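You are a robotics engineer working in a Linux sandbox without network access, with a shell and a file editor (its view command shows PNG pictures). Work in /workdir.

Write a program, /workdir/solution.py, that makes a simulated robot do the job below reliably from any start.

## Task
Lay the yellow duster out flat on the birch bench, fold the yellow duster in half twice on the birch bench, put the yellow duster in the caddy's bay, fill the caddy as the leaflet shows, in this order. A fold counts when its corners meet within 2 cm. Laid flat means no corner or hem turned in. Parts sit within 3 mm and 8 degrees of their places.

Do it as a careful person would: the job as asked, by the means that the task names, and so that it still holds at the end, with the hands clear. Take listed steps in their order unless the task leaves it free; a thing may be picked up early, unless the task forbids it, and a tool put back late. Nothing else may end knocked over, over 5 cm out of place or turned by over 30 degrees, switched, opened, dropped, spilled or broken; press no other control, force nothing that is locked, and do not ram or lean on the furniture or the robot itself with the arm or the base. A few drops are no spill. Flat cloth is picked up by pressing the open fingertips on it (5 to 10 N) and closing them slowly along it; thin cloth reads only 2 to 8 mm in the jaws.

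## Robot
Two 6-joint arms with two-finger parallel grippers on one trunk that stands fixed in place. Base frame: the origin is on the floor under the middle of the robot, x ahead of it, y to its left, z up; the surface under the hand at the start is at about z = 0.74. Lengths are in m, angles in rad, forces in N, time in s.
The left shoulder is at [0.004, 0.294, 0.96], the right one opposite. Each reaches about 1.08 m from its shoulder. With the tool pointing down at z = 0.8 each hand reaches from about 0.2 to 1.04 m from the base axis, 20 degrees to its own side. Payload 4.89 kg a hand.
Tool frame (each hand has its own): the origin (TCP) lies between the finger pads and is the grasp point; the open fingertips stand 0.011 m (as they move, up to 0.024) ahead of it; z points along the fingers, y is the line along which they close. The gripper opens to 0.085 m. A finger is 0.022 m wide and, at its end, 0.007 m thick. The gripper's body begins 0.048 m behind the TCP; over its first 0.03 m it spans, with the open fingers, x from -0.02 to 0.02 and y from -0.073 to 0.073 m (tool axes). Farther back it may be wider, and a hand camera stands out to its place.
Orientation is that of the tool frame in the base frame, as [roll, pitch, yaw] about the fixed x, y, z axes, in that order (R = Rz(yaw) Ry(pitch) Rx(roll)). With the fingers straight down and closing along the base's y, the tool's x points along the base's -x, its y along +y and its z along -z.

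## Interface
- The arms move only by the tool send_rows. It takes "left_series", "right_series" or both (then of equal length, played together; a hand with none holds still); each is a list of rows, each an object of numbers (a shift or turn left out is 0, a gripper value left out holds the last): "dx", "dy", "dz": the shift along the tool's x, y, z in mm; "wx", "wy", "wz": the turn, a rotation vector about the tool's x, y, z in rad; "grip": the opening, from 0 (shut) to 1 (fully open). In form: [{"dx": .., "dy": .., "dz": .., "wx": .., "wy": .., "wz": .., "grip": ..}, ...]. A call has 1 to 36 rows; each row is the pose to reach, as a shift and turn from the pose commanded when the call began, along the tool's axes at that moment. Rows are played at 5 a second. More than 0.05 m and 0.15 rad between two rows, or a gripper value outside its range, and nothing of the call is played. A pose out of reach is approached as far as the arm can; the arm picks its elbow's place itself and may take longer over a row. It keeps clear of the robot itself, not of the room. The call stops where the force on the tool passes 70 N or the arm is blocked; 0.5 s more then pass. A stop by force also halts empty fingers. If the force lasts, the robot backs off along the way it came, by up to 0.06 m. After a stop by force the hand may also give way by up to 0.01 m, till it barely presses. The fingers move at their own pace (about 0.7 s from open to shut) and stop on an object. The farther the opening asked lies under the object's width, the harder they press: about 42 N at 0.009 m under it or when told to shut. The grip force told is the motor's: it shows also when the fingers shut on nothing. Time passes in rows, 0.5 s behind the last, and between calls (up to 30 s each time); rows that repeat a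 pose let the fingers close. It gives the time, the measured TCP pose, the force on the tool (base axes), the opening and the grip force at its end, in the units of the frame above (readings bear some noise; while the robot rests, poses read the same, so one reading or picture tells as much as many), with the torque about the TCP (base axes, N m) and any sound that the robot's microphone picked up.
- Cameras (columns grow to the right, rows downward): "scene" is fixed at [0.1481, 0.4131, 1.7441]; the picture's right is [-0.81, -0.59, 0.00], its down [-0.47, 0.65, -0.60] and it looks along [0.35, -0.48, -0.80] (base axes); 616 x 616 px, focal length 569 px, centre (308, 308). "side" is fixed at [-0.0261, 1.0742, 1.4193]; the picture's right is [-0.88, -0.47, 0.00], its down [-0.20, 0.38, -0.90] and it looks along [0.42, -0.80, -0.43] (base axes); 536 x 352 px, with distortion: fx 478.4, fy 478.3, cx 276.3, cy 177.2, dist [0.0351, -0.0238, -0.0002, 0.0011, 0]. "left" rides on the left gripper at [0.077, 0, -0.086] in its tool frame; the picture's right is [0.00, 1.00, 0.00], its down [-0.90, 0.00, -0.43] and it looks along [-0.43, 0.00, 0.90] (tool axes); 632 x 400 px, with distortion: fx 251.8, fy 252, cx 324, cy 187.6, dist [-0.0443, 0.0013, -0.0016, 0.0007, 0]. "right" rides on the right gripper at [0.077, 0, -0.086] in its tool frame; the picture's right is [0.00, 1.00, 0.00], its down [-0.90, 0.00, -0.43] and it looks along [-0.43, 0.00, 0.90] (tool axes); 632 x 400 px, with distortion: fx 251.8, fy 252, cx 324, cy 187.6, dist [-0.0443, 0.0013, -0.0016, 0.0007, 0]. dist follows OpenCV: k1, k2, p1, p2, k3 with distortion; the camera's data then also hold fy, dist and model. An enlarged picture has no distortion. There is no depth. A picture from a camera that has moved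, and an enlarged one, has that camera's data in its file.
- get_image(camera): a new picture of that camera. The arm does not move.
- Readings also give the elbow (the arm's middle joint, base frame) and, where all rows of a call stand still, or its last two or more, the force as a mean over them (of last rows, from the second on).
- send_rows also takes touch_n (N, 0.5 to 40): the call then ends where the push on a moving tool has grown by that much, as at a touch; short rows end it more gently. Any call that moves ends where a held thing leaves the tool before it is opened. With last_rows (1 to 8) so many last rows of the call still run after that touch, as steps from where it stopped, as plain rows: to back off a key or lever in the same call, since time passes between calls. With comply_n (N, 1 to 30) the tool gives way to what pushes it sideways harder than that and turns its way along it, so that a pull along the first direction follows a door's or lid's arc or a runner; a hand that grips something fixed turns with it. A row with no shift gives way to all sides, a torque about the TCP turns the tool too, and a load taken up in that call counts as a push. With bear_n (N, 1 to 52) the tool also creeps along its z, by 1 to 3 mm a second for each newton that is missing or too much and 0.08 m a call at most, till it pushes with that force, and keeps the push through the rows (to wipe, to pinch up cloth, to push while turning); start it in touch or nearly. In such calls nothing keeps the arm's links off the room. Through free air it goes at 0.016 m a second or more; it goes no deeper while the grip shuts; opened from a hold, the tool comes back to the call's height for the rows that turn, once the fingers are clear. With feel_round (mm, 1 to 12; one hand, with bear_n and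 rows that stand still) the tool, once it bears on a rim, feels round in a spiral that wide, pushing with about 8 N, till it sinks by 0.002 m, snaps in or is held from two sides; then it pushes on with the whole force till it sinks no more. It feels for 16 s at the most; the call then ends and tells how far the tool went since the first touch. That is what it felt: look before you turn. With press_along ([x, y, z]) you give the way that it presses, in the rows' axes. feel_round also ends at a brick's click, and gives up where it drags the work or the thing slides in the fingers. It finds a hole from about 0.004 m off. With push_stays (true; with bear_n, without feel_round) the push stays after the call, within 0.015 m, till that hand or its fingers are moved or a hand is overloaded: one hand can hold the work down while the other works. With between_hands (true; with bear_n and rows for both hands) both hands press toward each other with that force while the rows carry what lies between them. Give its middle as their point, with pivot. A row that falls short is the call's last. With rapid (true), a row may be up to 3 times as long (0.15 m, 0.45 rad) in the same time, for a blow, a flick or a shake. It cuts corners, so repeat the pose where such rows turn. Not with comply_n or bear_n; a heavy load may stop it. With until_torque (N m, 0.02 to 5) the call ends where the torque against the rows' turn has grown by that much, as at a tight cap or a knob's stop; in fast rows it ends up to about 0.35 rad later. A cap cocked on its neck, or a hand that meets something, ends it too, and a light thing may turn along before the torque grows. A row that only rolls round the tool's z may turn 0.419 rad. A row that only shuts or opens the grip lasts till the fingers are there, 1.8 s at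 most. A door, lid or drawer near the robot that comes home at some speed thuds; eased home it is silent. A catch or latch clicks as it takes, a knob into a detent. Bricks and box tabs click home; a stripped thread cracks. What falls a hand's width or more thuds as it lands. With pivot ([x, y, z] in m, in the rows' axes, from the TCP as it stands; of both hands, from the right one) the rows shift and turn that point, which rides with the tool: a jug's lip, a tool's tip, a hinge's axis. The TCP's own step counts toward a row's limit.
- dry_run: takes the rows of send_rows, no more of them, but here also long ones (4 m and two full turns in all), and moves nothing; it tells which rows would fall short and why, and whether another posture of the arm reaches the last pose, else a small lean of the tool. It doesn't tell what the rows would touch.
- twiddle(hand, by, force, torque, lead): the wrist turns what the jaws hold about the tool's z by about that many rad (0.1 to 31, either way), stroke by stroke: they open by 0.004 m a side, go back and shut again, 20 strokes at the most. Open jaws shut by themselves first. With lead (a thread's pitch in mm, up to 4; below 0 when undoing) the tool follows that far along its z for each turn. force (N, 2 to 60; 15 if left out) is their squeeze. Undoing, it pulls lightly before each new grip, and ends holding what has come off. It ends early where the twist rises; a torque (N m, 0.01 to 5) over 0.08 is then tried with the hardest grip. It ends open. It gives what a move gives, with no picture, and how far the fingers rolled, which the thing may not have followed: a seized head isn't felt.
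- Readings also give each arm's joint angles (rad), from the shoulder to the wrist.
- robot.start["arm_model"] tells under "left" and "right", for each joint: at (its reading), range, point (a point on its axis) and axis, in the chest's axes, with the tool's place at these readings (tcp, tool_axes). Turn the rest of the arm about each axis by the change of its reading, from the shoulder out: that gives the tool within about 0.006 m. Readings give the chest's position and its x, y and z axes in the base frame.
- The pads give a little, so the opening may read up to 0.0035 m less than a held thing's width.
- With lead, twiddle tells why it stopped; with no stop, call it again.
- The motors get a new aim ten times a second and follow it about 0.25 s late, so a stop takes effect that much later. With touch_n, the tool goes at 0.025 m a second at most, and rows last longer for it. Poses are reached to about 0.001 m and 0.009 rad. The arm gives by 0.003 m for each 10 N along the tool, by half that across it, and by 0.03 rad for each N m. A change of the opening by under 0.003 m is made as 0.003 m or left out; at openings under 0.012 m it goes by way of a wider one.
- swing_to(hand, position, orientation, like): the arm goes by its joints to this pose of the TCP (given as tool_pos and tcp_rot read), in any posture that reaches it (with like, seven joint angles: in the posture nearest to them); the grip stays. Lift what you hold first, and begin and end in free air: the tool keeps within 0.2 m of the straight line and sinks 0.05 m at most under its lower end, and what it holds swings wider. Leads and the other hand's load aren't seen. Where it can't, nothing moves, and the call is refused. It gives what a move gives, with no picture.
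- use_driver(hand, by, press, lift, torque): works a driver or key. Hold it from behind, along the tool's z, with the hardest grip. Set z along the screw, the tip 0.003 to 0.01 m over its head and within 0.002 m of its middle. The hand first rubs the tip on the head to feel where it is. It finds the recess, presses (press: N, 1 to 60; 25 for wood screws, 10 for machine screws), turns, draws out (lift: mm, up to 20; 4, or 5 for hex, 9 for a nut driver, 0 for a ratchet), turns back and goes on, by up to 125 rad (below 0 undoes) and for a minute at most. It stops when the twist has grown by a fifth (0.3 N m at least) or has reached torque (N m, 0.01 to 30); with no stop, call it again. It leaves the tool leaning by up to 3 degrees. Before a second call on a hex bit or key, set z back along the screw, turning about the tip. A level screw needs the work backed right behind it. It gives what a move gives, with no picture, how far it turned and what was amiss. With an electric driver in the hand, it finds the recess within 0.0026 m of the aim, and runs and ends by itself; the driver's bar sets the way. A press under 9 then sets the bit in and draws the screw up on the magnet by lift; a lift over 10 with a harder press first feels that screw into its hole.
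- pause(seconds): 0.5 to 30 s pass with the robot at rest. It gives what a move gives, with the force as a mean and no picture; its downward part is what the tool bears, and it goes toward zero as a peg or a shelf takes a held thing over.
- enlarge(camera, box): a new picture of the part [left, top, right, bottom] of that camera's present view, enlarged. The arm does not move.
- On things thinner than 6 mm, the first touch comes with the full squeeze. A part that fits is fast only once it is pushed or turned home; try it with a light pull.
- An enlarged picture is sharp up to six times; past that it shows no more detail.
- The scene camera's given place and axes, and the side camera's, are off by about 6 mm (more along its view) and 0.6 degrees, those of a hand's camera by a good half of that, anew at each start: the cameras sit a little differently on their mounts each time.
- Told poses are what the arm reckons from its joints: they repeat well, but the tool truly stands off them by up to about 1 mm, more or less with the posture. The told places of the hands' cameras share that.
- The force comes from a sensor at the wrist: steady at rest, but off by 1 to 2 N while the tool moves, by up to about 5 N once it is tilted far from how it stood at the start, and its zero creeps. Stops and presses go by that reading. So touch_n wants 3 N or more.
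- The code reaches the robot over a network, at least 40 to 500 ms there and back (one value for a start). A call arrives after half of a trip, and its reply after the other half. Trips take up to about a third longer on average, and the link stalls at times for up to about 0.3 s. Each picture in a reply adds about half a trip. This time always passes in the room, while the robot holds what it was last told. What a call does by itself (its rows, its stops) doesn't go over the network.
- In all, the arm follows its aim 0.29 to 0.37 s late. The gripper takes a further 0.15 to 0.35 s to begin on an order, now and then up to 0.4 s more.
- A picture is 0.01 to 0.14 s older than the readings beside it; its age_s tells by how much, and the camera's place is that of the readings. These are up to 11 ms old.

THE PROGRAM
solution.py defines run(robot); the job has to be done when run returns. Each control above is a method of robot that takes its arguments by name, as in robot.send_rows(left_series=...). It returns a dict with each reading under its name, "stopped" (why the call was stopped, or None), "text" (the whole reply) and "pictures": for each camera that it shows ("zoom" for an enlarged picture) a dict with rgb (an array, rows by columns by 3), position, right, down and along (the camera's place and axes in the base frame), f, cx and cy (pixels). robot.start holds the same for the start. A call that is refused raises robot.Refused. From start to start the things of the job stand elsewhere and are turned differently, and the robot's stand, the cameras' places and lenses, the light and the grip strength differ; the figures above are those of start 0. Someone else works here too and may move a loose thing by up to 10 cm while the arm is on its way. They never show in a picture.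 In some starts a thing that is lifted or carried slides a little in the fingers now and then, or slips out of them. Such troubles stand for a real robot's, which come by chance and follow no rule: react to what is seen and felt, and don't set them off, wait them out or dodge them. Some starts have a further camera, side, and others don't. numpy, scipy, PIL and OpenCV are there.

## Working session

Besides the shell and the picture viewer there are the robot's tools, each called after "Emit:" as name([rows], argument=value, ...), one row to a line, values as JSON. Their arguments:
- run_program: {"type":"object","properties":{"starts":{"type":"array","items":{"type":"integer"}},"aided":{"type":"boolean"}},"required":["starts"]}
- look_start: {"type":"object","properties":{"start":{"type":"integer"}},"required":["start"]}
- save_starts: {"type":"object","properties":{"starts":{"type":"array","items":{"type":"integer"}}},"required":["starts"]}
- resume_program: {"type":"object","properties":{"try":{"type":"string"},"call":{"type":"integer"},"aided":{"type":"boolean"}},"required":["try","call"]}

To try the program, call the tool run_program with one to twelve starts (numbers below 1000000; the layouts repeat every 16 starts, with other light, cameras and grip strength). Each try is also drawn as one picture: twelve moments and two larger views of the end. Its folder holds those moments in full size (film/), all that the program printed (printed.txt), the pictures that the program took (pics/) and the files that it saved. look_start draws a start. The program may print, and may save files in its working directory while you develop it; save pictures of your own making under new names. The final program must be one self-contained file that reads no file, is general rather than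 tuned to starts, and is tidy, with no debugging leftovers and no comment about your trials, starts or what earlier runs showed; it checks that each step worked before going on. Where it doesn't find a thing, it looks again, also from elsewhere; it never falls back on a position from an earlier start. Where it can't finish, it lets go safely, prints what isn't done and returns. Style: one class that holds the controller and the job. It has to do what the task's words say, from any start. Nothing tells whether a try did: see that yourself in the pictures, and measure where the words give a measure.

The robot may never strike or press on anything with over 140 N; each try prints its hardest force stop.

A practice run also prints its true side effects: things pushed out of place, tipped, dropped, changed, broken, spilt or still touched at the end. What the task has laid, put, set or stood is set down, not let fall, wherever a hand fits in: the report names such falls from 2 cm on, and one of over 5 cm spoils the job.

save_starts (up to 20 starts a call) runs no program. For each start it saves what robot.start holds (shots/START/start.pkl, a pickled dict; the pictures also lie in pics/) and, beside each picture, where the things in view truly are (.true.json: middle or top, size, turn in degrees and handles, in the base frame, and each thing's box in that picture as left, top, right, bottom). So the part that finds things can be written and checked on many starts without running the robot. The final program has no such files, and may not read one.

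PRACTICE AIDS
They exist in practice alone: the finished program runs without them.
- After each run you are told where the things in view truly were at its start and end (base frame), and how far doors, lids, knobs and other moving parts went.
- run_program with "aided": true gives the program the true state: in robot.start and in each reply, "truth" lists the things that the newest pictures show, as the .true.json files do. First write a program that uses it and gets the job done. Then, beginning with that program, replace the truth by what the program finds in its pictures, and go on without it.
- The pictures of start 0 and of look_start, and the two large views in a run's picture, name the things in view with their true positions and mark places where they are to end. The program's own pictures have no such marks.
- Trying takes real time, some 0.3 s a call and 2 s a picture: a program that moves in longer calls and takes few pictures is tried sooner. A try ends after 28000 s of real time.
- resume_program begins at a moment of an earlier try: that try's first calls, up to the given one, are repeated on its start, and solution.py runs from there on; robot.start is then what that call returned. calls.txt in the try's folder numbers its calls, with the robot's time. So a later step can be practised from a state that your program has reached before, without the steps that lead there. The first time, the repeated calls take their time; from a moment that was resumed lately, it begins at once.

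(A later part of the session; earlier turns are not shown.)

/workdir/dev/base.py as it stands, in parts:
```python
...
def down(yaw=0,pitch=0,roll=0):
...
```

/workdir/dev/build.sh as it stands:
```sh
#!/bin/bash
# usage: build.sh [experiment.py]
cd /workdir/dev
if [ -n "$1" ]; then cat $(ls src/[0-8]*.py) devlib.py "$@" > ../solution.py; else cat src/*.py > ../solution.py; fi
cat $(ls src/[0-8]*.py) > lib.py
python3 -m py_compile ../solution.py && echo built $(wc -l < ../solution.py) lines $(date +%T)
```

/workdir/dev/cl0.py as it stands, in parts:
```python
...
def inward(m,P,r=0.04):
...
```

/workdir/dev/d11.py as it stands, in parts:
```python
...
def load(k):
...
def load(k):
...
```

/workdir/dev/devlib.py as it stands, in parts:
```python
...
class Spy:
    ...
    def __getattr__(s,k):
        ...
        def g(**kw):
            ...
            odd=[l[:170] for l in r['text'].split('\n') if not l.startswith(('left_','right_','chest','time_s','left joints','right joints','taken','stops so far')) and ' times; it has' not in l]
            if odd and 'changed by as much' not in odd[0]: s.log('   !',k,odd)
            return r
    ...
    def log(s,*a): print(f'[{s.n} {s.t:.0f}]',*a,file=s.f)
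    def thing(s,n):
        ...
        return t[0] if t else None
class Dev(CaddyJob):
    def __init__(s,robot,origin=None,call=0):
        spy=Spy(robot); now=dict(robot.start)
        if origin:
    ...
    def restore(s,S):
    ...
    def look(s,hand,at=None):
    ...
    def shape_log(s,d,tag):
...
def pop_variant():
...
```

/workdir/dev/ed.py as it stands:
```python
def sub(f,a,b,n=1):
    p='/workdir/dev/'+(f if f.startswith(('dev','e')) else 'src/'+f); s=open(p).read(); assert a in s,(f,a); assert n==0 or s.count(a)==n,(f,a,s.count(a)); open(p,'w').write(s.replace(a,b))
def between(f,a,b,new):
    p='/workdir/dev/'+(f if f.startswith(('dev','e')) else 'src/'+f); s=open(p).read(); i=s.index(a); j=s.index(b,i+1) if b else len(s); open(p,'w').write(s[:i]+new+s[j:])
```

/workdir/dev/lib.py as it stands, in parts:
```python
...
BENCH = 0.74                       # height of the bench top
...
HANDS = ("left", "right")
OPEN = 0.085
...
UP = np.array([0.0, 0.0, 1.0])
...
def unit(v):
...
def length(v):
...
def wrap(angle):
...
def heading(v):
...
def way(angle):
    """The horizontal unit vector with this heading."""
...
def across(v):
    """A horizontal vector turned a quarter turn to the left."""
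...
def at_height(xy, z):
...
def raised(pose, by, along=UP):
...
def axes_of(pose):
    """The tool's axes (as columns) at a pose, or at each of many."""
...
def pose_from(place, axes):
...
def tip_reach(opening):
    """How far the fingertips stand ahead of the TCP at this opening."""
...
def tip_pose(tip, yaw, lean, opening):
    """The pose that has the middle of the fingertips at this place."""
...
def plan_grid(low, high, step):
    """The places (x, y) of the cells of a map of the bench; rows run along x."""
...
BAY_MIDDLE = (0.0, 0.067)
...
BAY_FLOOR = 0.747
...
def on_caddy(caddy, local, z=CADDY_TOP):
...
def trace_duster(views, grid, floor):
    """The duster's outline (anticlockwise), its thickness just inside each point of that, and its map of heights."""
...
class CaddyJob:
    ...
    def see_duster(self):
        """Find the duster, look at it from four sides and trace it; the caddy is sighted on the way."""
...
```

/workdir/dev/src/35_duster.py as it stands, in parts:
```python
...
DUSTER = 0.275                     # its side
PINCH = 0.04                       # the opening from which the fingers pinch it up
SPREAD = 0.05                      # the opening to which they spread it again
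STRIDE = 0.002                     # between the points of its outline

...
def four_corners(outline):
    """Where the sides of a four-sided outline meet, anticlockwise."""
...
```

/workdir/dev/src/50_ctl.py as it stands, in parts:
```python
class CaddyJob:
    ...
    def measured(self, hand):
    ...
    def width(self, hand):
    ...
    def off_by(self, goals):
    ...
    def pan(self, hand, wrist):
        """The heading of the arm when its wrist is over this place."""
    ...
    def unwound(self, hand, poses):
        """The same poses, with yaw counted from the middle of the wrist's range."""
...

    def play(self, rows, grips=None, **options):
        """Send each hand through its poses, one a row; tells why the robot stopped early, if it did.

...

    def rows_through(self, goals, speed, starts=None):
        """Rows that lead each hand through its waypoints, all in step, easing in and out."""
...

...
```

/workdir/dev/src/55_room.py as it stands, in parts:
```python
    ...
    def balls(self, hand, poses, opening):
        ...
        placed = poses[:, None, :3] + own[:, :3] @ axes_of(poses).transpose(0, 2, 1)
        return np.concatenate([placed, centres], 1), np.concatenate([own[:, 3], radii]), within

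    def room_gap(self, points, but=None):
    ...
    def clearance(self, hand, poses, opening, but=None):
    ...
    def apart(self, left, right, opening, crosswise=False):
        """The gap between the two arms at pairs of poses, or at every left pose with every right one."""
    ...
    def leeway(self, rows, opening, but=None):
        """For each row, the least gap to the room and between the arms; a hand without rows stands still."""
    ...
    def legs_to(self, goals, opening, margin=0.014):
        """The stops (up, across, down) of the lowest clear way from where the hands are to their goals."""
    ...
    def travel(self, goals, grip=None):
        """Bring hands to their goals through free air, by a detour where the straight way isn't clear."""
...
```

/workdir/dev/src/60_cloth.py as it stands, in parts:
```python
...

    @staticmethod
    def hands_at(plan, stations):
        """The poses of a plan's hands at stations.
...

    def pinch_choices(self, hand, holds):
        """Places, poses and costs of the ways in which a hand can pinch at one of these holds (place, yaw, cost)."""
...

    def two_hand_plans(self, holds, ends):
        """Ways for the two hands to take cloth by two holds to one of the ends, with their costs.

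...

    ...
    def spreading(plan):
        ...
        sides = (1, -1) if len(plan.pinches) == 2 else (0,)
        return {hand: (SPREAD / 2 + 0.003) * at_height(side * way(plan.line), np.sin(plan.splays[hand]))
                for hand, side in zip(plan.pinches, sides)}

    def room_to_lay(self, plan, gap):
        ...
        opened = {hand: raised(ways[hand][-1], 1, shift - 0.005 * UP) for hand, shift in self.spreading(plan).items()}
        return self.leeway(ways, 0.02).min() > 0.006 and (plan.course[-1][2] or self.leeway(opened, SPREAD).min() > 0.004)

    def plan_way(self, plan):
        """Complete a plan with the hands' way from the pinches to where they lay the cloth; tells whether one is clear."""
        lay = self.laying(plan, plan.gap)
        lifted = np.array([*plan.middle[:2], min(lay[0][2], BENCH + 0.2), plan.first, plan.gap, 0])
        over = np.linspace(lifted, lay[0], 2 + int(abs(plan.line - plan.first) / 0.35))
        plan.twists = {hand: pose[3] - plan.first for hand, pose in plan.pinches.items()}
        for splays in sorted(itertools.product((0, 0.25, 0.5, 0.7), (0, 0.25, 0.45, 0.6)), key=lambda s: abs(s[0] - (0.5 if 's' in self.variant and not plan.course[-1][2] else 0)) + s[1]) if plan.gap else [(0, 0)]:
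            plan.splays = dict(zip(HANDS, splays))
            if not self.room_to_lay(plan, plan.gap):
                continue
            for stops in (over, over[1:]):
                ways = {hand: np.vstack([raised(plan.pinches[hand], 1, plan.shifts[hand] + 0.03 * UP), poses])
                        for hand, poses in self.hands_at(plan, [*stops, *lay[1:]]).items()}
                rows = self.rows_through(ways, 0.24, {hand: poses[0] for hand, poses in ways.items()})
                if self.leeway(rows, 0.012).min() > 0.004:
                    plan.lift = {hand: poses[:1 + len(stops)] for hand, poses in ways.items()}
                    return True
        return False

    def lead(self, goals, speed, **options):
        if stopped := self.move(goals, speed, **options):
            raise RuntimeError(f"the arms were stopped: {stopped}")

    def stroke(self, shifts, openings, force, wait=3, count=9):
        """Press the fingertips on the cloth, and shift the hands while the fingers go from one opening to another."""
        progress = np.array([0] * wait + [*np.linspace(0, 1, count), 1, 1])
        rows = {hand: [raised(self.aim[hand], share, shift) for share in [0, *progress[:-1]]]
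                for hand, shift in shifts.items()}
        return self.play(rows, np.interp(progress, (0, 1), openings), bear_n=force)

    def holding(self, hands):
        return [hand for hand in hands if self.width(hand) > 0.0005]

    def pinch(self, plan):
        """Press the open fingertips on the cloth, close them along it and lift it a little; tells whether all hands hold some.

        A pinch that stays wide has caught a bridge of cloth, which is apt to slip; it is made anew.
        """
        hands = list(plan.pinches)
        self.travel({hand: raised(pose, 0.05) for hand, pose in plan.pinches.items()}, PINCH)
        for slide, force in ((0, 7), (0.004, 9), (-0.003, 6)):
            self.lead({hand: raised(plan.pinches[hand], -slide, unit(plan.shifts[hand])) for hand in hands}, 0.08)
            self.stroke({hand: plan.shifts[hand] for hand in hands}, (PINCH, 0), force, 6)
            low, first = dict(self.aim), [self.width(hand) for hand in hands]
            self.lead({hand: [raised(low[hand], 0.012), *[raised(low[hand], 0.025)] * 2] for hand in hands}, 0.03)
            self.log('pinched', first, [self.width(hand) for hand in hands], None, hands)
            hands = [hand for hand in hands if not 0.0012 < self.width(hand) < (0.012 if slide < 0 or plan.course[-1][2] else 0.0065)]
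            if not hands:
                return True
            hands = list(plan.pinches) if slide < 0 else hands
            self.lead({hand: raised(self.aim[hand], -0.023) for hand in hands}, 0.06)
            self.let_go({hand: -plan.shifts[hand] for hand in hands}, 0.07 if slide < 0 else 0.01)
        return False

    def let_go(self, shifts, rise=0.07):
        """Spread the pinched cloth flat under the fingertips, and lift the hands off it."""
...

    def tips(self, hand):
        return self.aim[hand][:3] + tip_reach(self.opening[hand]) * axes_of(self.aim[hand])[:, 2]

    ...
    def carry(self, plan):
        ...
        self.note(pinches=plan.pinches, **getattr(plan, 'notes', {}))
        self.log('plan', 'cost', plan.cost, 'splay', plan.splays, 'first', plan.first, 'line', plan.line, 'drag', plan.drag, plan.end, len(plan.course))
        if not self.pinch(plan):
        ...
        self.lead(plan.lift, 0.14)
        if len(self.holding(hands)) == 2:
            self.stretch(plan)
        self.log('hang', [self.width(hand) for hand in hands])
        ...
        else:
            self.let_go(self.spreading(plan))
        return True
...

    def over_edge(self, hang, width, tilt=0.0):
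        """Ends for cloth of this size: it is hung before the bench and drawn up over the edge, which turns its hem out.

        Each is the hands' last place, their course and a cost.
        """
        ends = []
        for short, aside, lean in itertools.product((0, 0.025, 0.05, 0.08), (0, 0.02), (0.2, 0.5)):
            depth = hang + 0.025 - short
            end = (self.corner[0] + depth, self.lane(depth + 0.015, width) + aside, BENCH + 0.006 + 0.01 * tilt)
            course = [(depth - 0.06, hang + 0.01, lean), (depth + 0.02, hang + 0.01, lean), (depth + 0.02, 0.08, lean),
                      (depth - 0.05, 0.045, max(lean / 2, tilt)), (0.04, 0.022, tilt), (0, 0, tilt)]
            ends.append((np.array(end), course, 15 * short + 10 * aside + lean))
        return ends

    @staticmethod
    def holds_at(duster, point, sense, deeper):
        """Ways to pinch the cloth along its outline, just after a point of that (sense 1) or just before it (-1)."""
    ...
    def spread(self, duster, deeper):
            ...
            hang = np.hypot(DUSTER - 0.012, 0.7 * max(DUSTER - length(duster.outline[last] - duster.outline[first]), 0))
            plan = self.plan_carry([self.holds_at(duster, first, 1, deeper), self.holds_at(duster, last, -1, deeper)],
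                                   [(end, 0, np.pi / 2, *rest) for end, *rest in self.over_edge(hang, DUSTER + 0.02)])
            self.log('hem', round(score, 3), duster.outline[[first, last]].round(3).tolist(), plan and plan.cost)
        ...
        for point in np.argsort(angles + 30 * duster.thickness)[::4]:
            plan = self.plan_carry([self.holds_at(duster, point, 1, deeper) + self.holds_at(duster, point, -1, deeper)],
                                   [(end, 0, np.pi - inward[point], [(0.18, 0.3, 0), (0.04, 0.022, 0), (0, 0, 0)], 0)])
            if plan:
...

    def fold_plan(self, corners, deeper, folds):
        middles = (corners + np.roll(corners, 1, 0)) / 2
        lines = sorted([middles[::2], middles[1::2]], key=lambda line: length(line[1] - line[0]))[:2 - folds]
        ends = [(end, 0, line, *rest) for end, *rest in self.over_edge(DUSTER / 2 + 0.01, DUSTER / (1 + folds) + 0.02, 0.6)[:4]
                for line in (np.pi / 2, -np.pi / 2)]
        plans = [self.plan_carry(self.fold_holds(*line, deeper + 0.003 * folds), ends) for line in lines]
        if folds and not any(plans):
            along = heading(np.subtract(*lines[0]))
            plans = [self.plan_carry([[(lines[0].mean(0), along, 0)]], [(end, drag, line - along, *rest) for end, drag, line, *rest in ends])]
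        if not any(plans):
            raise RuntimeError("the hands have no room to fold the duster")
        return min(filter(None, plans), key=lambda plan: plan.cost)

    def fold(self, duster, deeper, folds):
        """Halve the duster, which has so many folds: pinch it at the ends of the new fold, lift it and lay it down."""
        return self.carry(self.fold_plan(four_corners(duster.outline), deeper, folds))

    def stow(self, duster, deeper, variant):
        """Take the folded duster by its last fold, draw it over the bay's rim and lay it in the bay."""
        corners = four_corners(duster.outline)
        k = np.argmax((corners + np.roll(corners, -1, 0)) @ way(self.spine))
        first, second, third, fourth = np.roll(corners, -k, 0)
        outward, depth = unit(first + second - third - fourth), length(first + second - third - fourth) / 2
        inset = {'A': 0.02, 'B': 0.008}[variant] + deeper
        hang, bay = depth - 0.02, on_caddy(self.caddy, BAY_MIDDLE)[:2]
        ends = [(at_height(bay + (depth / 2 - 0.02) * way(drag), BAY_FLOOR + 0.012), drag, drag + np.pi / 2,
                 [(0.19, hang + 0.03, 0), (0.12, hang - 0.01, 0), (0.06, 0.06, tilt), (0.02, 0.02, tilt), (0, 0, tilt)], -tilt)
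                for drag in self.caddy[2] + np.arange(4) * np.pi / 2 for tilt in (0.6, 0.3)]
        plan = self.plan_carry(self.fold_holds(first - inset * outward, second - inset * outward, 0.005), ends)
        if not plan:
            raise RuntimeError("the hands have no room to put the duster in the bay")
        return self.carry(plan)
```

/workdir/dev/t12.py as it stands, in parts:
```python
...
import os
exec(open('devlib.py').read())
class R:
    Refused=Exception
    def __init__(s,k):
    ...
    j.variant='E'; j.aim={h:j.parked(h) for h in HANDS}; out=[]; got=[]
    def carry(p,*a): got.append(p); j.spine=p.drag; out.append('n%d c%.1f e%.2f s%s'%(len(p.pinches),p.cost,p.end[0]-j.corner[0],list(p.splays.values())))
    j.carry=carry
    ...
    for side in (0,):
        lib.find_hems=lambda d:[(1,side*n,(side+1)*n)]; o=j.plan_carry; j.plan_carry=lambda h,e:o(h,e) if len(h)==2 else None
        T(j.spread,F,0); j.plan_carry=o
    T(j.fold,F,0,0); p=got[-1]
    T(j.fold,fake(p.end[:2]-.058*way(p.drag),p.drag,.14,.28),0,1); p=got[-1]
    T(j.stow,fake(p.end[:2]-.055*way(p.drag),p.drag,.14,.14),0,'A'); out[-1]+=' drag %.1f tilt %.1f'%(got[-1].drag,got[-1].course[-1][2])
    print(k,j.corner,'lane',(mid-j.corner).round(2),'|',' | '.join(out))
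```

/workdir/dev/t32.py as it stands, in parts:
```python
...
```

```bash
cd /workdir/dev; cp -r src src_bak3; cat > p1.py <<'E'
from ed import *
# self-collision reserve
sub('55_room.py','''        return np.concatenate([placed, centres], 1), np.concatenate([own[:, 3], radii]), within
''','''        big = own[:, 3] > 0.015
        folded = (length(np.hstack([placed[:, big], centres[:, -8:]])[:, :, None] - centres[:, None, :8])
                  - np.concatenate([own[big, 3], radii[-8:]])[:, None] - radii[:8])
        return np.hstack([placed, centres]), np.concatenate([own[:, 3], radii]), np.minimum(within, folded.min((1, 2)) - 0.022)
''')
between('50_ctl.py','    def play(self','    def rows_through','''    def series(self, rows):
        """Each hand's poses as the robot takes them: as steps from its present aim."""
        series = {}
        for hand, poses in rows.items():
            axes = axes_of(self.aim[hand])
            steps = np.hstack([(poses[:, :3] - self.aim[hand][:3]) @ axes * 1000, Rotation.from_matrix(axes.T @ axes_of(poses)).as_rotvec()])
            series[hand + "_series"] = [dict(zip(("dx", "dy", "dz", "wx", "wy", "wz"), step)) for step in steps.tolist()]
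        return series

    def play(self, rows, grips=None, **options):
        """Send each hand through its poses, one a row; tells why the robot stopped early, if it did.

        Cloth that leaves the fingers is no reason to stop.
        """
        first, count = 0, len(next(iter(rows.values())))
        while first < count:
            batch = {hand: np.array(poses)[first:first + 36] for hand, poses in rows.items()}
            series = self.series(batch)
            for hand, poses in batch.items():
                self.aim[hand] = poses[-1]
                for row, opening in zip(series[hand + "_series"], [] if grips is None else grips[first:]):
                    row["grip"] = float(np.clip(opening / OPEN, 0, 1))
                    self.opening[hand] = opening
            reply = self.robot.send_rows(**series, **options)
            self.reading.update(reply)
            short = re.search(r"hand out of reach.*", reply["text"])
            for hand in rows:
                cut_short = reply["stopped"] or short or "bear_n" in options
                if cut_short or not self.aim_known[hand]:
                    self.aim[hand] = self.measured(hand)
                    self.aim_known[hand] = not cut_short and length(self.force(hand)) < 3
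            slip = re.search(r"row (\\d+).*left the tool", reply["stopped"] or "")
            if reply["stopped"] and (self.load or not slip):
                return reply["stopped"]
            if short and self.off_by({hand: poses[-1] for hand, poses in batch.items()}) > 0.015:
                return short[0]
            misses = np.sum([length(poses - self.aim[hand]) for hand, poses in batch.items()], 0)
            first += 1 + np.argmin(misses[:int(slip[1])]) if slip else 36
        return None

''')
f='60_cloth.py'
between(f,'    def pinch_choices','    def two_hand_plans','''    def pinch_choices(self, hand, holds, opening):
        """Places, poses and costs of the ways in which a hand can pinch at one of these holds (place, yaw, cost)."""
        choices = [(at_height(place, BAY_FLOOR if self.in_bay(place) else BENCH), yaw + turn, cost + abs(lean), lean)
                   for place, yaw, cost in holds for turn in (0, np.pi) for lean in (0, -0.25, 0.25, -0.45, 0.45, -0.6, 0.6, -0.75, 0.75)]
        poses = self.unwound(hand, [tip_pose(place + at_height(0.006 * np.sign(lean) * way(yaw), 0.005 + 0.011 * abs(np.sin(lean))),
                                             yaw, lean * way(yaw), opening) for place, yaw, _, lean in choices])
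        clear = np.minimum(self.clearance(hand, poses, opening), self.clearance(hand, raised(poses, 0.06), opening)) > 0.004
        return (np.array([choice[0] for choice in choices])[clear], poses[clear],
                np.array([choice[2] for choice in choices])[clear])

''')
between(f,'    def two_hand_plans','    @staticmethod\n    def spreading','''    def two_hand_plans(self, holds, ends, opening=PINCH, tow=(0.0, 0.0)):
        """Ways for the two hands to take cloth by two holds to one of the ends, with their costs.

        An end is the place between the hands, the heading of the drag, that from the first hold to the second, some courses
        and a cost. While their fingers close, both hands shift by 'tow', and draw nearer so as not to tug at each other's cloth.
        """
        for order in ((0, 1), (1, 0)):
            places, poses, costs = zip(*(self.pinch_choices(hand, holds[number], opening) for hand, number in zip(HANDS, order)))
            if not all(map(len, poses)):
                continue
            between = self.apart(*poses, opening, crosswise=True)
            for end, drag, line, courses, cost in ends:
                line = line + np.pi * order[1]
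                turn = wrap(line - heading(places[0][0] - places[1][0]))
                if abs(turn) > 2.1 or np.sin(line) < -0.3:
                    continue
                left, right = (np.where(np.abs(poses[k][:, 3] + turn - self.pan(hand, end)) < 2.8, costs[k], np.inf)
                               for k, hand in enumerate(HANDS))
                total = left[:, None] + right + 0.2 * abs(turn) + np.where(between > 0.008, -8 * np.minimum(between, 0.04), np.inf)
                for i, j in zip(*np.unravel_index(np.argsort(total, axis=None)[:8], total.shape)):
                    pinches, pair = {"left": poses[0][i], "right": poses[1][j]}, np.array([places[0][i], places[1][j]])
                    closing = at_height(across(way([pose[3] for pose in pinches.values()])), 0)
                    nearer = np.clip(length(pair[0] - pair[1]) / 2 - 0.04, 0, opening / 2)
                    shifts = at_height(tow, 0) + nearer * closing * np.sum(closing * unit(pair[::-1] - pair), 1, keepdims=True)
                    span = np.subtract(*(pair + shifts))
                    yield SimpleNamespace(pinches=pinches, opening=opening, shifts=dict(zip(HANDS, shifts)), middle=(pair + shifts).mean(0),
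                                          first=heading(span), line=heading(span) + wrap(line - heading(span)), gap=length(span),
                                          end=end, drag=drag, courses=courses, cost=cost + total[i, j])

    def one_hand_plans(self, holds, ends, opening=PINCH):
        """Ways for the left hand to take cloth by a hold to one of the ends, whose heading here is the cloth's turn."""
        for place, pose, cost in zip(*self.pinch_choices("left", holds, opening)):
            for end, drag, turn, courses, more in ends:
                if abs(pose[3] + wrap(turn) - self.pan("left", end)) < 2.8:
                    yield SimpleNamespace(pinches={"left": pose}, opening=opening, shifts={"left": 0 * UP}, middle=place, first=0,
                                          line=wrap(turn), gap=0, end=end, drag=drag, courses=courses,
                                          cost=cost + more + 0.2 * abs(wrap(turn)) + 0.1 * abs(pose[3]))

    def best_plan(self, plans):
        """The cheapest of these plans for which there is a clear way, or None."""
        return next((plan for plan in sorted(plans, key=lambda plan: plan.cost)[:60] if plan.cost < np.inf and self.plan_way(plan)), None)

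''')
between(f,'    def plan_way','    def lead','''    def plan_way(self, plan):
        """Complete a plan with a course, and the hands' way from the pinches to that; tells whether one is clear."""
        plan.twists = {hand: pose[3] - plan.first for hand, pose in plan.pinches.items()}
        for plan.course in plan.courses:
            lay = self.laying(plan, plan.gap)
            lifted = np.array([*plan.middle[:2], min(lay[0][2], BENCH + 0.2), plan.first, plan.gap, 0])
            over = np.linspace(lifted, lay[0], 2 + int(abs(plan.line - plan.first) / 0.35))
            free = {hand: [] for hand in plan.pinches}
            for splay in (0, 0.25, 0.5, 0.7) if plan.gap else (0,):
                plan.splays = dict.fromkeys(HANDS, splay)
                for hand, poses in self.hands_at(plan, lay).items():
                    free[hand] += [splay] * int(self.clearance(hand, poses, 0.02).min() > 0.006)
            for splays in sorted(itertools.product(*free.values()), key=sum):
                plan.splays = dict(zip(free, splays))
                for stops in (over, over[1:]) if self.room_to_lay(plan, plan.gap) else ():
                    ways = {hand: np.vstack([raised(plan.pinches[hand], 1, plan.shifts[hand] + 0.03 * UP), poses])
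                            for hand, poses in self.hands_at(plan, [*stops, *lay[1:]]).items()}
                    rows = self.rows_through(ways, 0.24, {hand: poses[0] for hand, poses in ways.items()})
                    if self.leeway(rows, 0.012).min() > 0.004 and self.within_reach(plan, ways):
                        plan.lift = {hand: poses[:1 + len(stops)] for hand, poses in ways.items()}
                        return True
        return False

    def within_reach(self, plan, ways):
        """Whether the robot, too, finds that the hands can get to a plan's pinches and go these ways from there."""
        try:
            legs = self.legs_to({hand: raised(pose, 0.05) for hand, pose in plan.pinches.items()}, plan.opening)
        except RuntimeError:
            return False
        rows = {hand: np.vstack([*(leg[hand] for leg in legs), plan.pinches[hand], ways[hand]]) for hand in ways}
        text = self.robot.dry_run(**self.series(rows))["text"]
        if "fall short" in text: self.log('DRY', text[:200])
        return "fall short" not in text

''')
between(f,'    def pinch(self','    def let_go','''    def pinch(self, plan):
        """Press the open fingertips on the cloth, close them along it and lift it a little; tells whether all hands hold some.

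        A pinch that stays wide has caught a bridge of cloth, which is apt to slip; it is made anew.
        """
        hands = list(plan.pinches)
        self.travel({hand: raised(pose, 0.05) for hand, pose in plan.pinches.items()}, plan.opening)
        for slide, force in ((0, 7), (0.004, 9), (-0.003, 6)):
            self.lead({hand: raised(plan.pinches[hand], -slide, unit(plan.shifts[hand])) for hand in hands}, 0.08)
            self.stroke({hand: plan.shifts[hand] for hand in hands}, (plan.opening, 0), force, 6)
            low, first = dict(self.aim), [self.width(hand) for hand in hands]
            self.lead({hand: [raised(low[hand], 0.012), *[raised(low[hand], 0.025)] * 2] for hand in hands}, 0.03)
            self.log('pinched', first, [self.width(hand) for hand in hands], None, hands)
            hands = [hand for hand in hands if not 0.0012 < self.width(hand) < (0.012 if slide < 0 or plan.course[-1][2] else 0.0065)]
            if not hands:
                return True
            hands = list(plan.pinches) if slide < 0 or plan.course[-1][2] else hands
            self.lead({hand: raised(self.aim[hand], -0.023) for hand in hands}, 0.06)
            self.let_go({hand: -plan.shifts[hand] for hand in hands}, plan.opening, 0.07 if slide < 0 else 0.01)
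        return False

''')
between(f,'    def let_go','    def tips','''    def let_go(self, shifts, opening, rise=0.07):
        """Spread the cloth that was pinched from this opening flat under the fingertips, and lift the hands off it."""
        self.stroke(shifts, (0, opening + 0.01), 6)
        self.lead({hand: raised(self.aim[hand], rise) for hand in shifts}, 0.1)

''')
sub(f,'def stroke(self, shifts, openings, force, wait=3, count=9):','def stroke(self, shifts, openings, force, wait=3):')
sub(f,'np.linspace(0, 1, count), 1, 1])','np.linspace(0, 1, max(round(np.ptp(openings) / 0.005) + 1, 9)), 1, 1])')
sub(f,'self.let_go(self.spreading(plan))','self.let_go(self.spreading(plan), plan.opening)')
sub(f,'(SPREAD / 2 + 0.003) * at','(plan.opening / 2 + 0.008) * at')
sub(f,'self.leeway(opened, SPREAD)','self.leeway(opened, plan.opening + 0.01)')
sub('35_duster.py','SPREAD = 0.05                      # the opening to which they spread it again\n','')
between(f,'    def over_edge','    @staticmethod\n    def holds_at','''    def over_edge(self, hang, width, tilt=0.0):
        """Ends for cloth of this size: it is hung before the bench and drawn up over the edge, which turns its hem out.

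        Each is the hands' last place, their courses, the farthest from the edge first, and a cost.
        """
        ends = []
        for short, aside in itertools.product((0, 0.025, 0.05, 0.08), (0, 0.02)):
            depth = hang + 0.025 - short
            end = (self.corner[0] + depth, self.lane(depth + 0.015, width) + aside, BENCH + 0.006 + 0.01 * tilt)
            courses = [[(depth - 0.06, hang + 0.01, lean), (depth + clear, hang + 0.01, lean), (depth + clear, 0.055, lean),
                        (depth - 0.05, 0.045, max(lean / 2, tilt)), (0.04, 0.022, tilt), (0, 0, tilt)]
                       for clear, lean in ((0.045, 0.4), (0.04, 0.7), (0.025, 0.5), (0.02, 0.2))]
            ends.append((np.array(end), courses, 15 * short + 10 * aside))
        return ends

''')
sub(f,'''            plan = self.plan_carry([self.holds_at(duster, first, 1, deeper), self.holds_at(duster, last, -1, deeper)],
                                   [(end, 0, np.pi / 2, *rest) for end, *rest in self.over_edge(hang, DUSTER + 0.02)])''',
'''            holds = self.holds_at(duster, first, 1, deeper), self.holds_at(duster, last, -1, deeper)
            ends = [(end, 0, np.pi / 2, *rest) for end, *rest in self.over_edge(hang, DUSTER + 0.02)]
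            plan = self.best_plan(self.two_hand_plans(holds, ends))''')
sub(f,'''            plan = self.plan_carry([self.holds_at(duster, point, 1, deeper) + self.holds_at(duster, point, -1, deeper)],
                                   [(end, 0, np.pi - inward[point], [(0.18, 0.3, 0), (0.04, 0.022, 0), (0, 0, 0)], 0)])''',
'''            holds = self.holds_at(duster, point, 1, deeper) + self.holds_at(duster, point, -1, deeper)
            plan = self.best_plan(self.one_hand_plans(holds, [(end, 0, np.pi - inward[point], [[(0.18, 0.3, 0), (0.04, 0.022, 0), (0, 0, 0)]], 0)]))''')
between(f,'    def fold_plan',None,'''    def fold_plan(self, corners, deeper, folds):
        middles = (corners + np.roll(corners, 1, 0)) / 2
        lines = sorted([middles[::2], middles[1::2]], key=lambda line: length(line[1] - line[0]))[:2 - folds]
        ends = [(end, 0, line, *rest) for end, *rest in self.over_edge(DUSTER / 2 + 0.01, DUSTER / (1 + folds) + 0.02, 0.6)[:4]
                for line in (np.pi / 2, -np.pi / 2)]
        along = unit(np.subtract(*lines[0]))
        gather = (self.V.get('op', 60) / 1000, self.V.get('tow', 25) / 1000 * np.sign(along @ way(self.spine)) * along) if folds else ()
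        plan = self.best_plan(itertools.chain(*(self.two_hand_plans(self.fold_holds(*line, deeper + 0.003 * folds), ends, *gather) for line in lines)))
        if not plan:
            raise RuntimeError("the hands have no room to fold the duster")
        return plan

    def fold(self, duster, deeper, folds):
        """Halve the duster, which has so many folds: pinch it at the ends of the new fold, lift it and lay it down.

        Two layers are towed toward their fold meanwhile, for the lower one follows the fingers only while it slides.
        """
        return self.carry(self.fold_plan(four_corners(duster.outline), deeper, folds))

    def stow(self, duster, deeper):
        """Take the folded duster by its last fold, draw it over the bay's rim and lay it in the bay.

        The inner fingers stand still on all its layers, while the outer ones push the fold up against them.
        """
        corners = four_corners(duster.outline)
        k = np.argmax((corners + np.roll(corners, -1, 0)) @ way(self.spine))
        first, second, third, fourth = np.roll(corners, -k, 0)
        outward, depth = unit(first + second - third - fourth), length(first + second - third - fourth) / 2
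        opening = self.V.get('sop', 36) / 1000
        inset = opening / 2 - self.V.get('out', 8) / 1000 + deeper
        hang, bay = depth - 0.02, on_caddy(self.caddy, BAY_MIDDLE)[:2]
        ends = [(at_height(bay + (depth / 2 - 0.02) * way(drag), BAY_FLOOR + 0.012), drag, drag + np.pi / 2,
                 [[(0.19, hang + 0.03, 0), (0.12, hang - 0.01, 0), (0.06, 0.06, tilt), (0.02, 0.02, tilt), (0, 0, tilt)]], -tilt)
                for drag in self.caddy[2] + np.arange(4) * np.pi / 2 for tilt in (0.6, 0.3)]
        holds = self.fold_holds(first - inset * outward, second - inset * outward, 0.005)
        plan = self.best_plan(self.two_hand_plans(holds, ends, opening, -opening / 2 * outward * self.V.get('pin', 1)))
        if not plan:
            raise RuntimeError("the hands have no room to put the duster in the bay")
        return self.carry(plan)
''')
sub(f,"'drag', plan.drag, plan.end, len(plan.course))","'drag', plan.drag, plan.end, 'course', plan.courses.index(plan.course), plan.course[-1][2])")
sub('devlib.py','class Dev(CaddyJob):\n','class Dev(CaddyJob):\n    V={}\n')
E
python p1.py; ./build.sh e15.py
sed -i "s/    Refused=Exception/    Refused=Exception\n    def dry_run(s,**k): return dict(text='')/; s/o=j.plan_carry; j.plan_carry=lambda h,e:o(h,e) if len(h)==2 else None/j.one_hand_plans=lambda *a:[]/; s/; j.plan_carry=o//; s/0,'A'); out/0); out/; s/'n%d c%.1f e%.2f s%s'%(len(p.pinches),/'k%d c%.1f e%.2f s%s'%(p.courses.index(p.course),/" t12.py
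(python t12.py 0 1 2 3 4 5 6 7 > /tmp/a.txt &  python t12.py 8 9 10 11 12 13 14 15 > /tmp/b.txt; wait); cat /tmp/a.txt /tmp/b.txt
```

```text
built 1858 lines 23:06:49
0 [ 0.28  -0.585] lane [0.16 0.98] | k1 c0.5 e0.29 s[0, 0.25] t1 | k1 c0.1 e0.15 s[0, 0] t2 | k1 c0.8 e0.17 s[0.25, 0.25] t0 | k0 c-0.2 e0.28 s[0, 0.25] t0 drag -0.7 tilt 0.3
1 [ 0.38  -0.585] lane [0.16 0.86] | k0 c0.4 e0.29 s[0.25, 0.5] t1 | k0 c-0.3 e0.17 s[0, 0] t0 | k0 c0.5 e0.17 s[0, 0.25] t0 | k0 c-0.3 e0.33 s[0, 0.25] t0 drag -0.1 tilt 0.3
2 [ 0.28  -0.585] lane [0.16 0.92] | k0 c0.4 e0.29 s[0, 0.25] t1 | k0 c-0.3 e0.17 s[0, 0] t0 | k0 c0.4 e0.17 s[0, 0.25] t0 | k0 c-0.3 e0.31 s[0, 0.25] t0 drag 0.1 tilt 0.3
3 [ 0.38  -0.585] lane [0.16 0.86] | k0 c0.4 e0.29 s[0.25, 0.5] t1 | k0 c-0.3 e0.17 s[0, 0] t0 | k0 c0.5 e0.17 s[0, 0.25] t0 | k0 c-0.4 e0.31 s[0, 0.25] t0 drag -0.0 tilt 0.3
4 [ 0.38  -0.635] lane [0.16 0.94] | k0 c0.4 e0.29 s[0, 0.25] t1 | k0 c-0.3 e0.17 s[0, 0] t0 | k0 c0.4 e0.17 s[0, 0.25] t0 | k0 c-0.3 e0.32 s[0, 0.25] t0 drag 0.1 tilt 0.3
5 [ 0.38  -0.585] lane [0.16 0.91] | k0 c0.4 e0.29 s[0, 0.25] t1 | k0 c-0.3 e0.17 s[0, 0] t0 | k0 c0.8 e0.17 s[0.25, 0.25] t0 | k0 c-0.4 e0.33 s[0, 0.25] t0 drag 0.0 tilt 0.3
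6 [ 0.28  -0.585] lane [0.16 0.93] | k0 c0.4 e0.29 s[0, 0.7] t1 | k0 c-0.3 e0.17 s[0, 0] t0 | k0 c0.5 e0.17 s[0, 0.25] t0 | k0 c-0.3 e0.32 s[0, 0.25] t0 drag -0.2 tilt 0.3
7 [ 0.33  -0.585] lane [0.16 0.88] | k0 c0.4 e0.29 s[0, 0.25] t1 | k0 c-0.3 e0.17 s[0, 0] t0 | k0 c0.5 e0.17 s[0, 0.25] t0 | k0 c-0.3 e0.20 s[0, 0.25] t0 drag 6.2 tilt 0.3
8 [ 0.33  -0.685] lane [0.16 0.96] | k0 c0.4 e0.29 s[0, 0.25] t2 | k0 c-0.3 e0.17 s[0, 0] t0 | k0 c0.5 e0.17 s[0, 0.25] t0 | k0 c-0.3 e0.27 s[0, 0.25] t0 drag 0.1 tilt 0.3
9 [ 0.38  -0.585] lane [0.16 0.87] | k0 c0.4 e0.29 s[0.5, 0.5] t2 | k0 c-0.3 e0.17 s[0, 0] t0 | k0 c0.5 e0.17 s[0, 0.25] t0 | k0 c-0.3 e0.30 s[0, 0.25] t0 drag 0.0 tilt 0.3
10 [ 0.28  -0.635] lane [0.16 0.96] | k0 c0.4 e0.29 s[0, 0.25] t1 | k0 c-0.3 e0.17 s[0, 0] t0 | k0 c0.5 e0.17 s[0, 0.25] t0 | k0 c-0.3 e0.19 s[0, 0.25] t0 drag -0.1 tilt 0.3
11 [ 0.28  -0.585] lane [0.16 0.9 ] | k0 c0.4 e0.29 s[0, 0.25] t1 | k0 c-0.3 e0.17 s[0, 0] t0 | k0 c0.4 e0.17 s[0, 0.25] t0 | k0 c-0.3 e0.32 s[0, 0.25] t0 drag -0.1 tilt 0.3
12 [ 0.38  -0.635] lane [0.16 0.93] | k0 c0.4 e0.29 s[0, 0.25] t1 | k0 c-0.3 e0.17 s[0, 0] t0 | k0 c0.4 e0.17 s[0, 0.25] t0 | k0 c-0.3 e0.30 s[0, 0.25] t0 drag 0.1 tilt 0.3
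13 [ 0.33  -0.635] lane [0.16 1.  ] | k1 c1.0 e0.26 s[0, 0.25] t4 | k0 c-0.3 e0.17 s[0, 0.25] t0 | k0 c0.8 e0.17 s[0.25, 0.25] t0 | k0 c-0.2 e0.28 s[0, 0.25] t0 drag -0.6 tilt 0.3
14 [ 0.38  -0.635] lane [0.16 0.87] | k0 c0.4 e0.29 s[0, 0.5] t1 | k0 c-0.3 e0.17 s[0, 0] t0 | k0 c0.5 e0.17 s[0, 0.25] t0 | k0 c-0.4 e0.34 s[0, 0.25] t0 drag 0.0 tilt 0.3
15 [ 0.33  -0.585] lane [0.16 0.94] | k0 c0.4 e0.29 s[0, 0.25] t1 | k0 c-0.3 e0.17 s[0, 0] t0 | k0 c0.8 e0.17 s[0.25, 0.25] t0 | k0 c-0.3 e0.32 s[0, 0.25] t0 drag -0.2 tilt 0.3
```

```bash
cd /workdir/dev; cat > e15.py <<'E'
HALVES={'028_start15':(87,[[0.5143,0.5062],[0.3775,0.5091],[0.3817,0.232],[0.5167,0.232]]),'028_start4':(109,[[0.4347,0.4529],[0.4256,0.1715],[0.5626,0.1734],[0.5712,0.4469]]),'028_start2':(166,[[0.4615,0.447],[0.3268,0.447],[0.3304,0.173],[0.4665,0.1718]])}
def run(robot):
    line=pop_variant(); V=eval('dict(%s)'%line); org=V.get('org','028_start15'); call,corners=HALVES[org]
    j=Dev(robot,org,call); j.V=V; j.peeking=True; j.tag='it0'; j.log('VARIANT',line)
    try:
        j.carry(j.fold_plan(np.array(corners),V.get('deep',0)/1000,1))
        j.tag='it1'; d=j.see_duster(); T=j.shape_log(d,'quarter')
        if T.quarter<0.035:
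            j.stow(d,0); j.tag='it2'; d=j.see_duster(); T=j.shape_log(d,'bay')
    except Exception as e:
        import traceback; j.log(traceback.format_exc()[-600:])
E
./build.sh e15.py; printf 'op=60\nop=60\n' > queue.txt
```

```text
built 1837 lines 23:07:23
```

Emit:
resume_program(try="028_start15", call=87, aided=true)

```text
start 15: the program ran to its end; ended at 298 s after 58 calls; force stops 0; side effects: none; picture: runs/033_start15/film.png
truly, at the start (base frame, m): yellow duster middle [0.599, 0.35, 0.756], its own corners [[0.588, 0.31, 0.741], [0.511, 0.343, 0.741], [0.551, 0.268, 0.773], [0.739, 0.335, 0.741]], 29% lying open; birch bench top [0.735, 0.07, 0.74], turned 90.0 degrees; caddy's bay top [0.602, 0.043, 0.747], turned -99.0 degrees; finishing caddy middle [0.536, 0.053, 0.754], turned -99.0 degrees; pine stain bottle middle [0.648, -0.205, 0.783], turned -121.0 degrees; cherry stain bottle middle [0.427, -0.345, 0.783], turned 84.0 degrees; mahogany stain bottle middle [0.4, -0.224, 0.783], turned 73.0 degrees; walnut stain bottle middle [0.562, -0.301, 0.783], turned -120.0 degrees; ebony stain bottle middle [0.549, -0.364, 0.783], turned -178.0 degrees; clear wax jar middle [0.39, -0.279, 0.772], turned -5.0 degrees; dark wax jar middle [0.555, -0.193, 0.772], turned 19.0 degrees; gilt cream jar middle [0.481, -0.27, 0.772], turned -93.0 degrees; stubby wax brush middle [0.622, -0.245, 0.81], turned -93.0 degrees; stubby wax brush middle [0.619, -0.309, 0.81], turned -93.0 degrees; caddy leaflet middle [0.857, 0.058, 0.873], turned -98.0 degrees; stain board middle [0.516, -0.272, 0.756], turned -93.0 degrees
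truly, at the end (base frame, m): yellow duster middle [0.598, 0.043, 0.751], its own corners [[0.536, -0.013, 0.755], [0.527, -0.02, 0.748], [0.512, -0.013, 0.748], [0.536, -0.01, 0.75]], 28% lying open; birch bench top [0.735, 0.07, 0.74], turned 90.0 degrees; caddy's bay top [0.602, 0.043, 0.747], turned -99.0 degrees; finishing caddy middle [0.536, 0.053, 0.754], turned -99.0 degrees; pine stain bottle middle [0.648, -0.205, 0.783], turned -121.0 degrees; cherry stain bottle middle [0.427, -0.345, 0.783], turned 84.0 degrees; mahogany stain bottle middle [0.4, -0.224, 0.783], turned 73.0 degrees; walnut stain bottle middle [0.562, -0.301, 0.783], turned -120.0 degrees; ebony stain bottle middle [0.549, -0.364, 0.783], turned -178.0 degrees; clear wax jar middle [0.39, -0.279, 0.772], turned -5.0 degrees; dark wax jar middle [0.555, -0.193, 0.772], turned 19.0 degrees; gilt cream jar middle [0.481, -0.27, 0.772], turned -93.0 degrees; stubby wax brush middle [0.622, -0.245, 0.81], turned -93.0 degrees; stubby wax brush middle [0.619, -0.309, 0.81], turned -93.0 degrees; caddy leaflet middle [0.857, 0.058, 0.873], turned -98.0 degrees; stain board middle [0.516, -0.272, 0.756], turned -93.0 degrees
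```

```bash
cd /workdir/dev; cut -c1-190 /workdir/runs/033_start15/log.txt; sed -i 's/last=\[v for v in V if v.tag\[:2\]==.it.\]\[-1:\]/last=[[v for v in V if v.tag==t][-1] for t in sorted({v.tag for v in V if v.tag[:2]=="it"})]/; s/ or v.tag==.it0.\]\[:6\]/]/' t32.py; python t32.py 3 033_start15
```

```text
[0 0] VARIANT op=60
[1 0]    ! dry_run ['every row is in reach']
[1 0] plan cost 0.7915912709090955 splay {'left': 0.7, 'right': 0} first -0.010669205156822147 line 1.5707963267948966 drag 0 [0.5025 0.3    0.752 ] course 0 0.6
[5 206] pinched [0.0032, 0.0032] [0.0032, 0.0032] None ['left', 'right']
[7 206] PEEK pinch l [150. 144. 147. 149.] r [110. 110. 116. 109.] z [5. 3. 4. 1.]
[9 214] stretch 0.09590773524711547 0.2359077352471154 0.12421650354299245 [ 0.6 -0.2 -2.4] [-0.5  2.8  0.2]
[10 215] hang [0.0016, 0.0032]
[12 215] PEEK hang l [186. 182. 188. 180.] r [111. 109. 122. 109.] z [64. 64. 50. 63.]
[14 220] PEEK laid l [186. 182. 188. 181.] r [111. 105. 119. 107.] z [7. 1. 1. 4.]
[28 246] SHAPE quarter area 0.265 rect [0.141 0.147] sides [0.138 0.138 0.138 0.149] diag [0.2   0.198] h98 0.020 TRUE open 0.27 half 0.011 quarter 0.015 top 0.755 cz 0.747 bay 0
[29 246]    ! dry_run ['every row is in reach']
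[29 246] plan cost -0.284839793271564 splay {'left': 0, 'right': 0.25} first 1.7089361050402403 line 1.4249909800263427 drag -0.14580534676855383 [0.6555 0.0357 0.759 ] course 0 0.3
[33 260] pinched [0.0023, 0.0032] [0.0016, 0.0032] None ['left', 'right']
[35 260] PEEK pinch l [151. 158. 165. 151.] r [109. 118. 130. 110.] z [7. 1. 1. 3.]
[37 265] stretch 0.09396809872190583 0.3339680987219057 0.08978994313457885 [-0.3 -3.8 -0.2] [ 1.2  3.3 -0.8]
[38 266] hang [0.0016, 0.0032]
[40 266] PEEK hang l [156. 169. 176. 153.] r [112. 123. 137. 112.] z [63. 53. 37. 62.]
[42 270] PEEK laid l [157. 169. 177. 156.] r [111. 121. 136. 111.] z [15.  8.  8. 10.]
[45 280] OFF 0.005174939613174304
[52 292] OFF 0.004196993972359769
[58 298] SHAPE bay area 0.279 rect [0.147 0.154] sides [0.153 0.147 0.154 0.132] diag [0.204 0.211] h98 0.018 TRUE open 0.28 half 0.017 quarter 0.025 top 0.766 cz 0.755 bay 1
```

View /workdir/v/a.png

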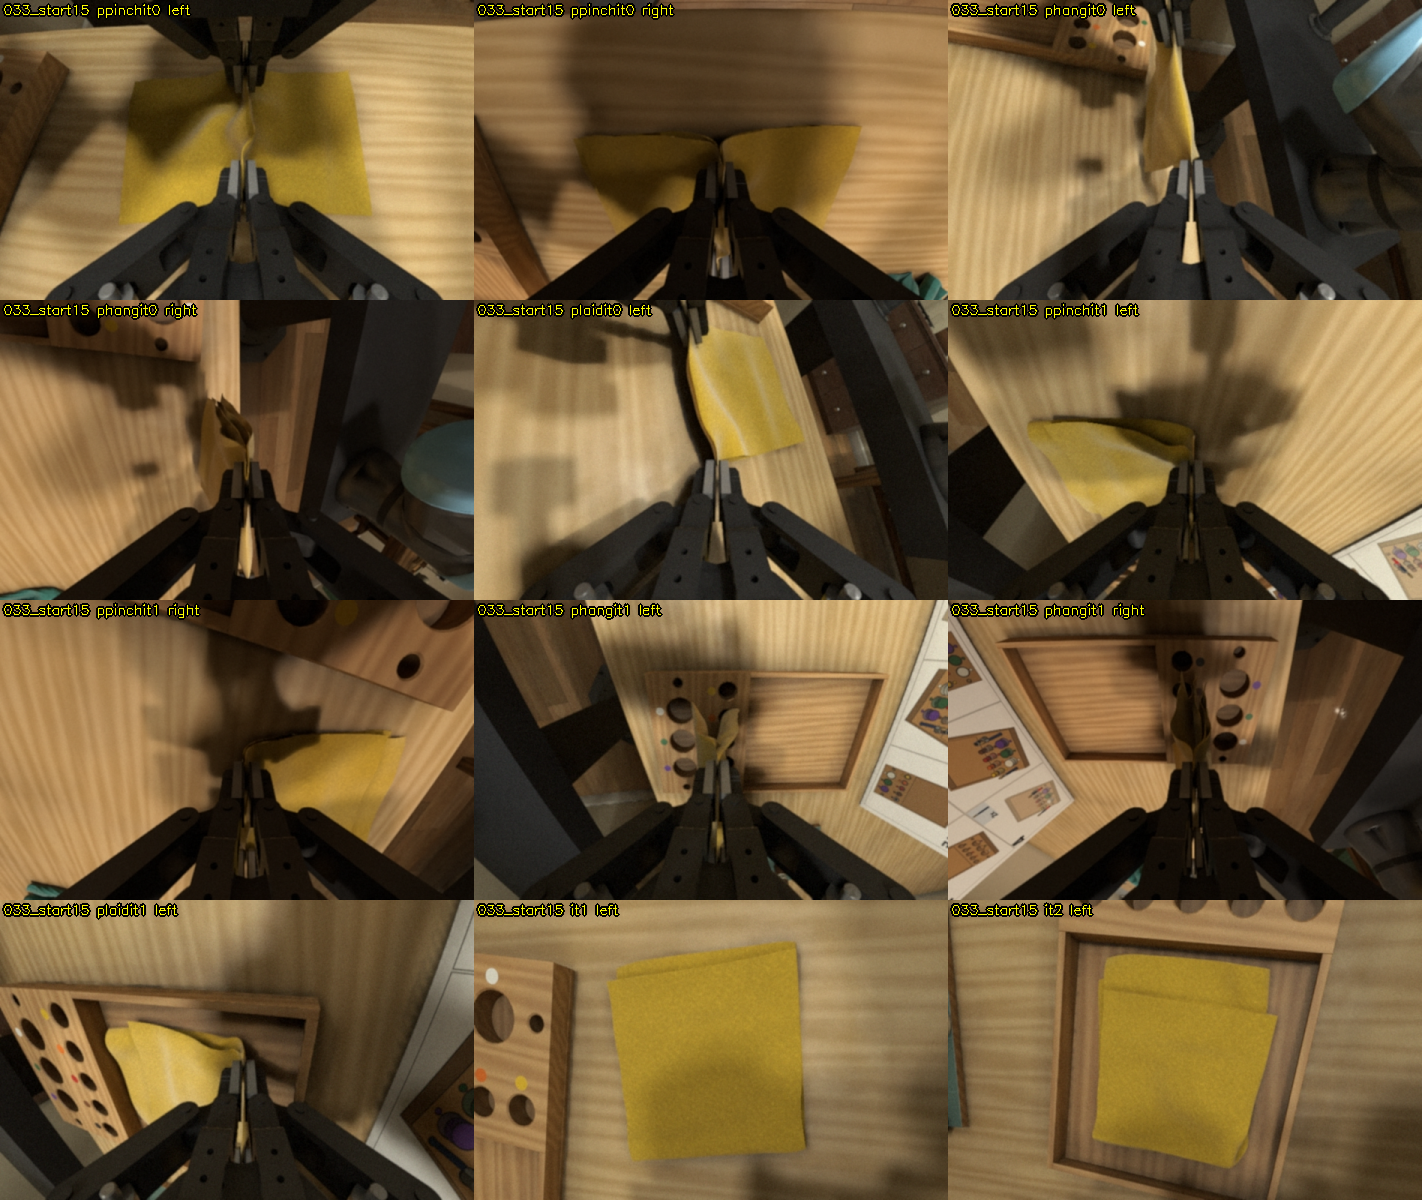

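```bash
cd /workdir/dev; cat > p2.py <<'E'
from ed import *
f='60_cloth.py'
sub(f,"        if len(self.holding(hands)) == 2:\n","        if len(self.holding(hands)) == 2 and not plan.course[-1][2]:\n")
sub('devlib.py',"and 'changed by as much' not in odd[0]","and 'changed by as much' not in odd[0] and 'every row' not in odd[0]")
E
python p2.py; cat > t31.py <<'E'
from vc import *
d,tag=sys.argv[1:3]
W={t:W for t,W,n in states(d)}[tag]; t=thing(W[0],'duster'); c=np.array(t['centre'][:2])
D=trace_duster(W[-4:],plan_grid(c-.17,c+.17,.001),.74); print(d,W[-1].call,four_corners(D.outline).round(4).tolist(),t['own_corners'])
pickle.dump((D,W[-1].state),open('quarter.pkl','wb'))
m=np.argmin(np.abs(plan_grid(c-.17,c+.17,.001)[0,:,1]-c[1]))
for dy in (-45,0,45): print(((D.H[90:255:5,m+dy])*1000).round(0).astype(int).tolist())
E
python t31.py 033_start15 it1
cat > e18.py <<'E'
def run(robot):
    line=pop_variant(); V=eval('dict(%s)'%line)
    j=Dev(robot,'028_start15',87); j.V=V; j.tag='it0'; d,S=pickle.load(open('/workdir/dev/quarter.pkl','rb')); j.restore(S)
    def dist(n):
        j.look('left'); c=np.array(j.robot.thing('duster')['own_corners'])
        print(n,'w',[round(j.width(h)*1000,1) for h in HANDS],' '.join('%s %s'%(h[0],(length(c-j.tips(h))*1000).round(0)) for h in HANDS)); return c
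    def carry(plan):
        t=V.get('tilt',0)
        for h,p in plan.pinches.items():
            A=Rotation.from_rotvec(t*at_height(way(plan.first)*np.sign(np.sin(plan.first)),0)).as_matrix()@axes_of(p)
            tip=p[:3]+tip_reach(plan.opening)*axes_of(p)[:,2]+abs(np.sin(t))*plan.opening/2*UP
            plan.pinches[h]=j.unwound(h,pose_from(tip-tip_reach(plan.opening)*A[:,2],A))
        hands=list(HANDS)
        j.travel({hand: raised(pose, 0.05) for hand, pose in plan.pinches.items()}, plan.opening); j.lead(plan.pinches,0.08)
        j.stroke(plan.shifts,(plan.opening,0),V.get('F',7),6); print(line,'first',[round(j.width(h)*1000,1) for h in HANDS])
        j.lead({h:[raised(j.aim[h],0.012),*[raised(j.aim[h],0.025)]*2] for h in HANDS},0.03)
        j.lead(plan.lift,0.14); j.look('right'); dist('hang')
    j.carry=carry
    try: j.stow(d,0)
    except Exception as e:
        import traceback; print(traceback.format_exc()[-600:])
E
./build.sh e18.py; printf 'tilt=.12\nsop=22\nsop=24,tilt=.2\nsop=30,pin=0,tilt=.3,out=4\n' > queue.txt
```

```text
033_start15 28 [[0.5156999826431274, 0.3562000095844269], [0.37860000133514404, 0.34150001406669617], [0.3862999975681305, 0.20319999754428864], [0.5346999764442444, 0.21950000524520874]] [[0.398, 0.206, 0.747], [0.403, 0.208, 0.741], [0.388, 0.211, 0.741], [0.399, 0.211, 0.744]]
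[2, 1, 2, 3, 10, 9, 7, 5, 4, 5, 5, 5, 6, 6, 5, 5, 4, 4, 4, 4, 6, 6, 5, 4, 5, 6, 6, 9, 11, 13, 14, 14, 20]
[-1, -1, 1, 5, 6, 4, 4, 3, 3, 4, 5, 6, 7, 6, 5, 4, 3, 2, 2, 2, 3, 3, 5, 6, 6, 7, 10, 11, 13, 14, -2, -1, 1]
[0, -1, 11, 12, 10, 9, 6, 5, 4, 5, 6, 6, 5, 4, 3, 3, 3, 3, 4, 5, 7, 8, 10, 12, 13, 14, 15, 14, 13, 10, 9, 20, 0]
built 1847 lines 23:14:32
```

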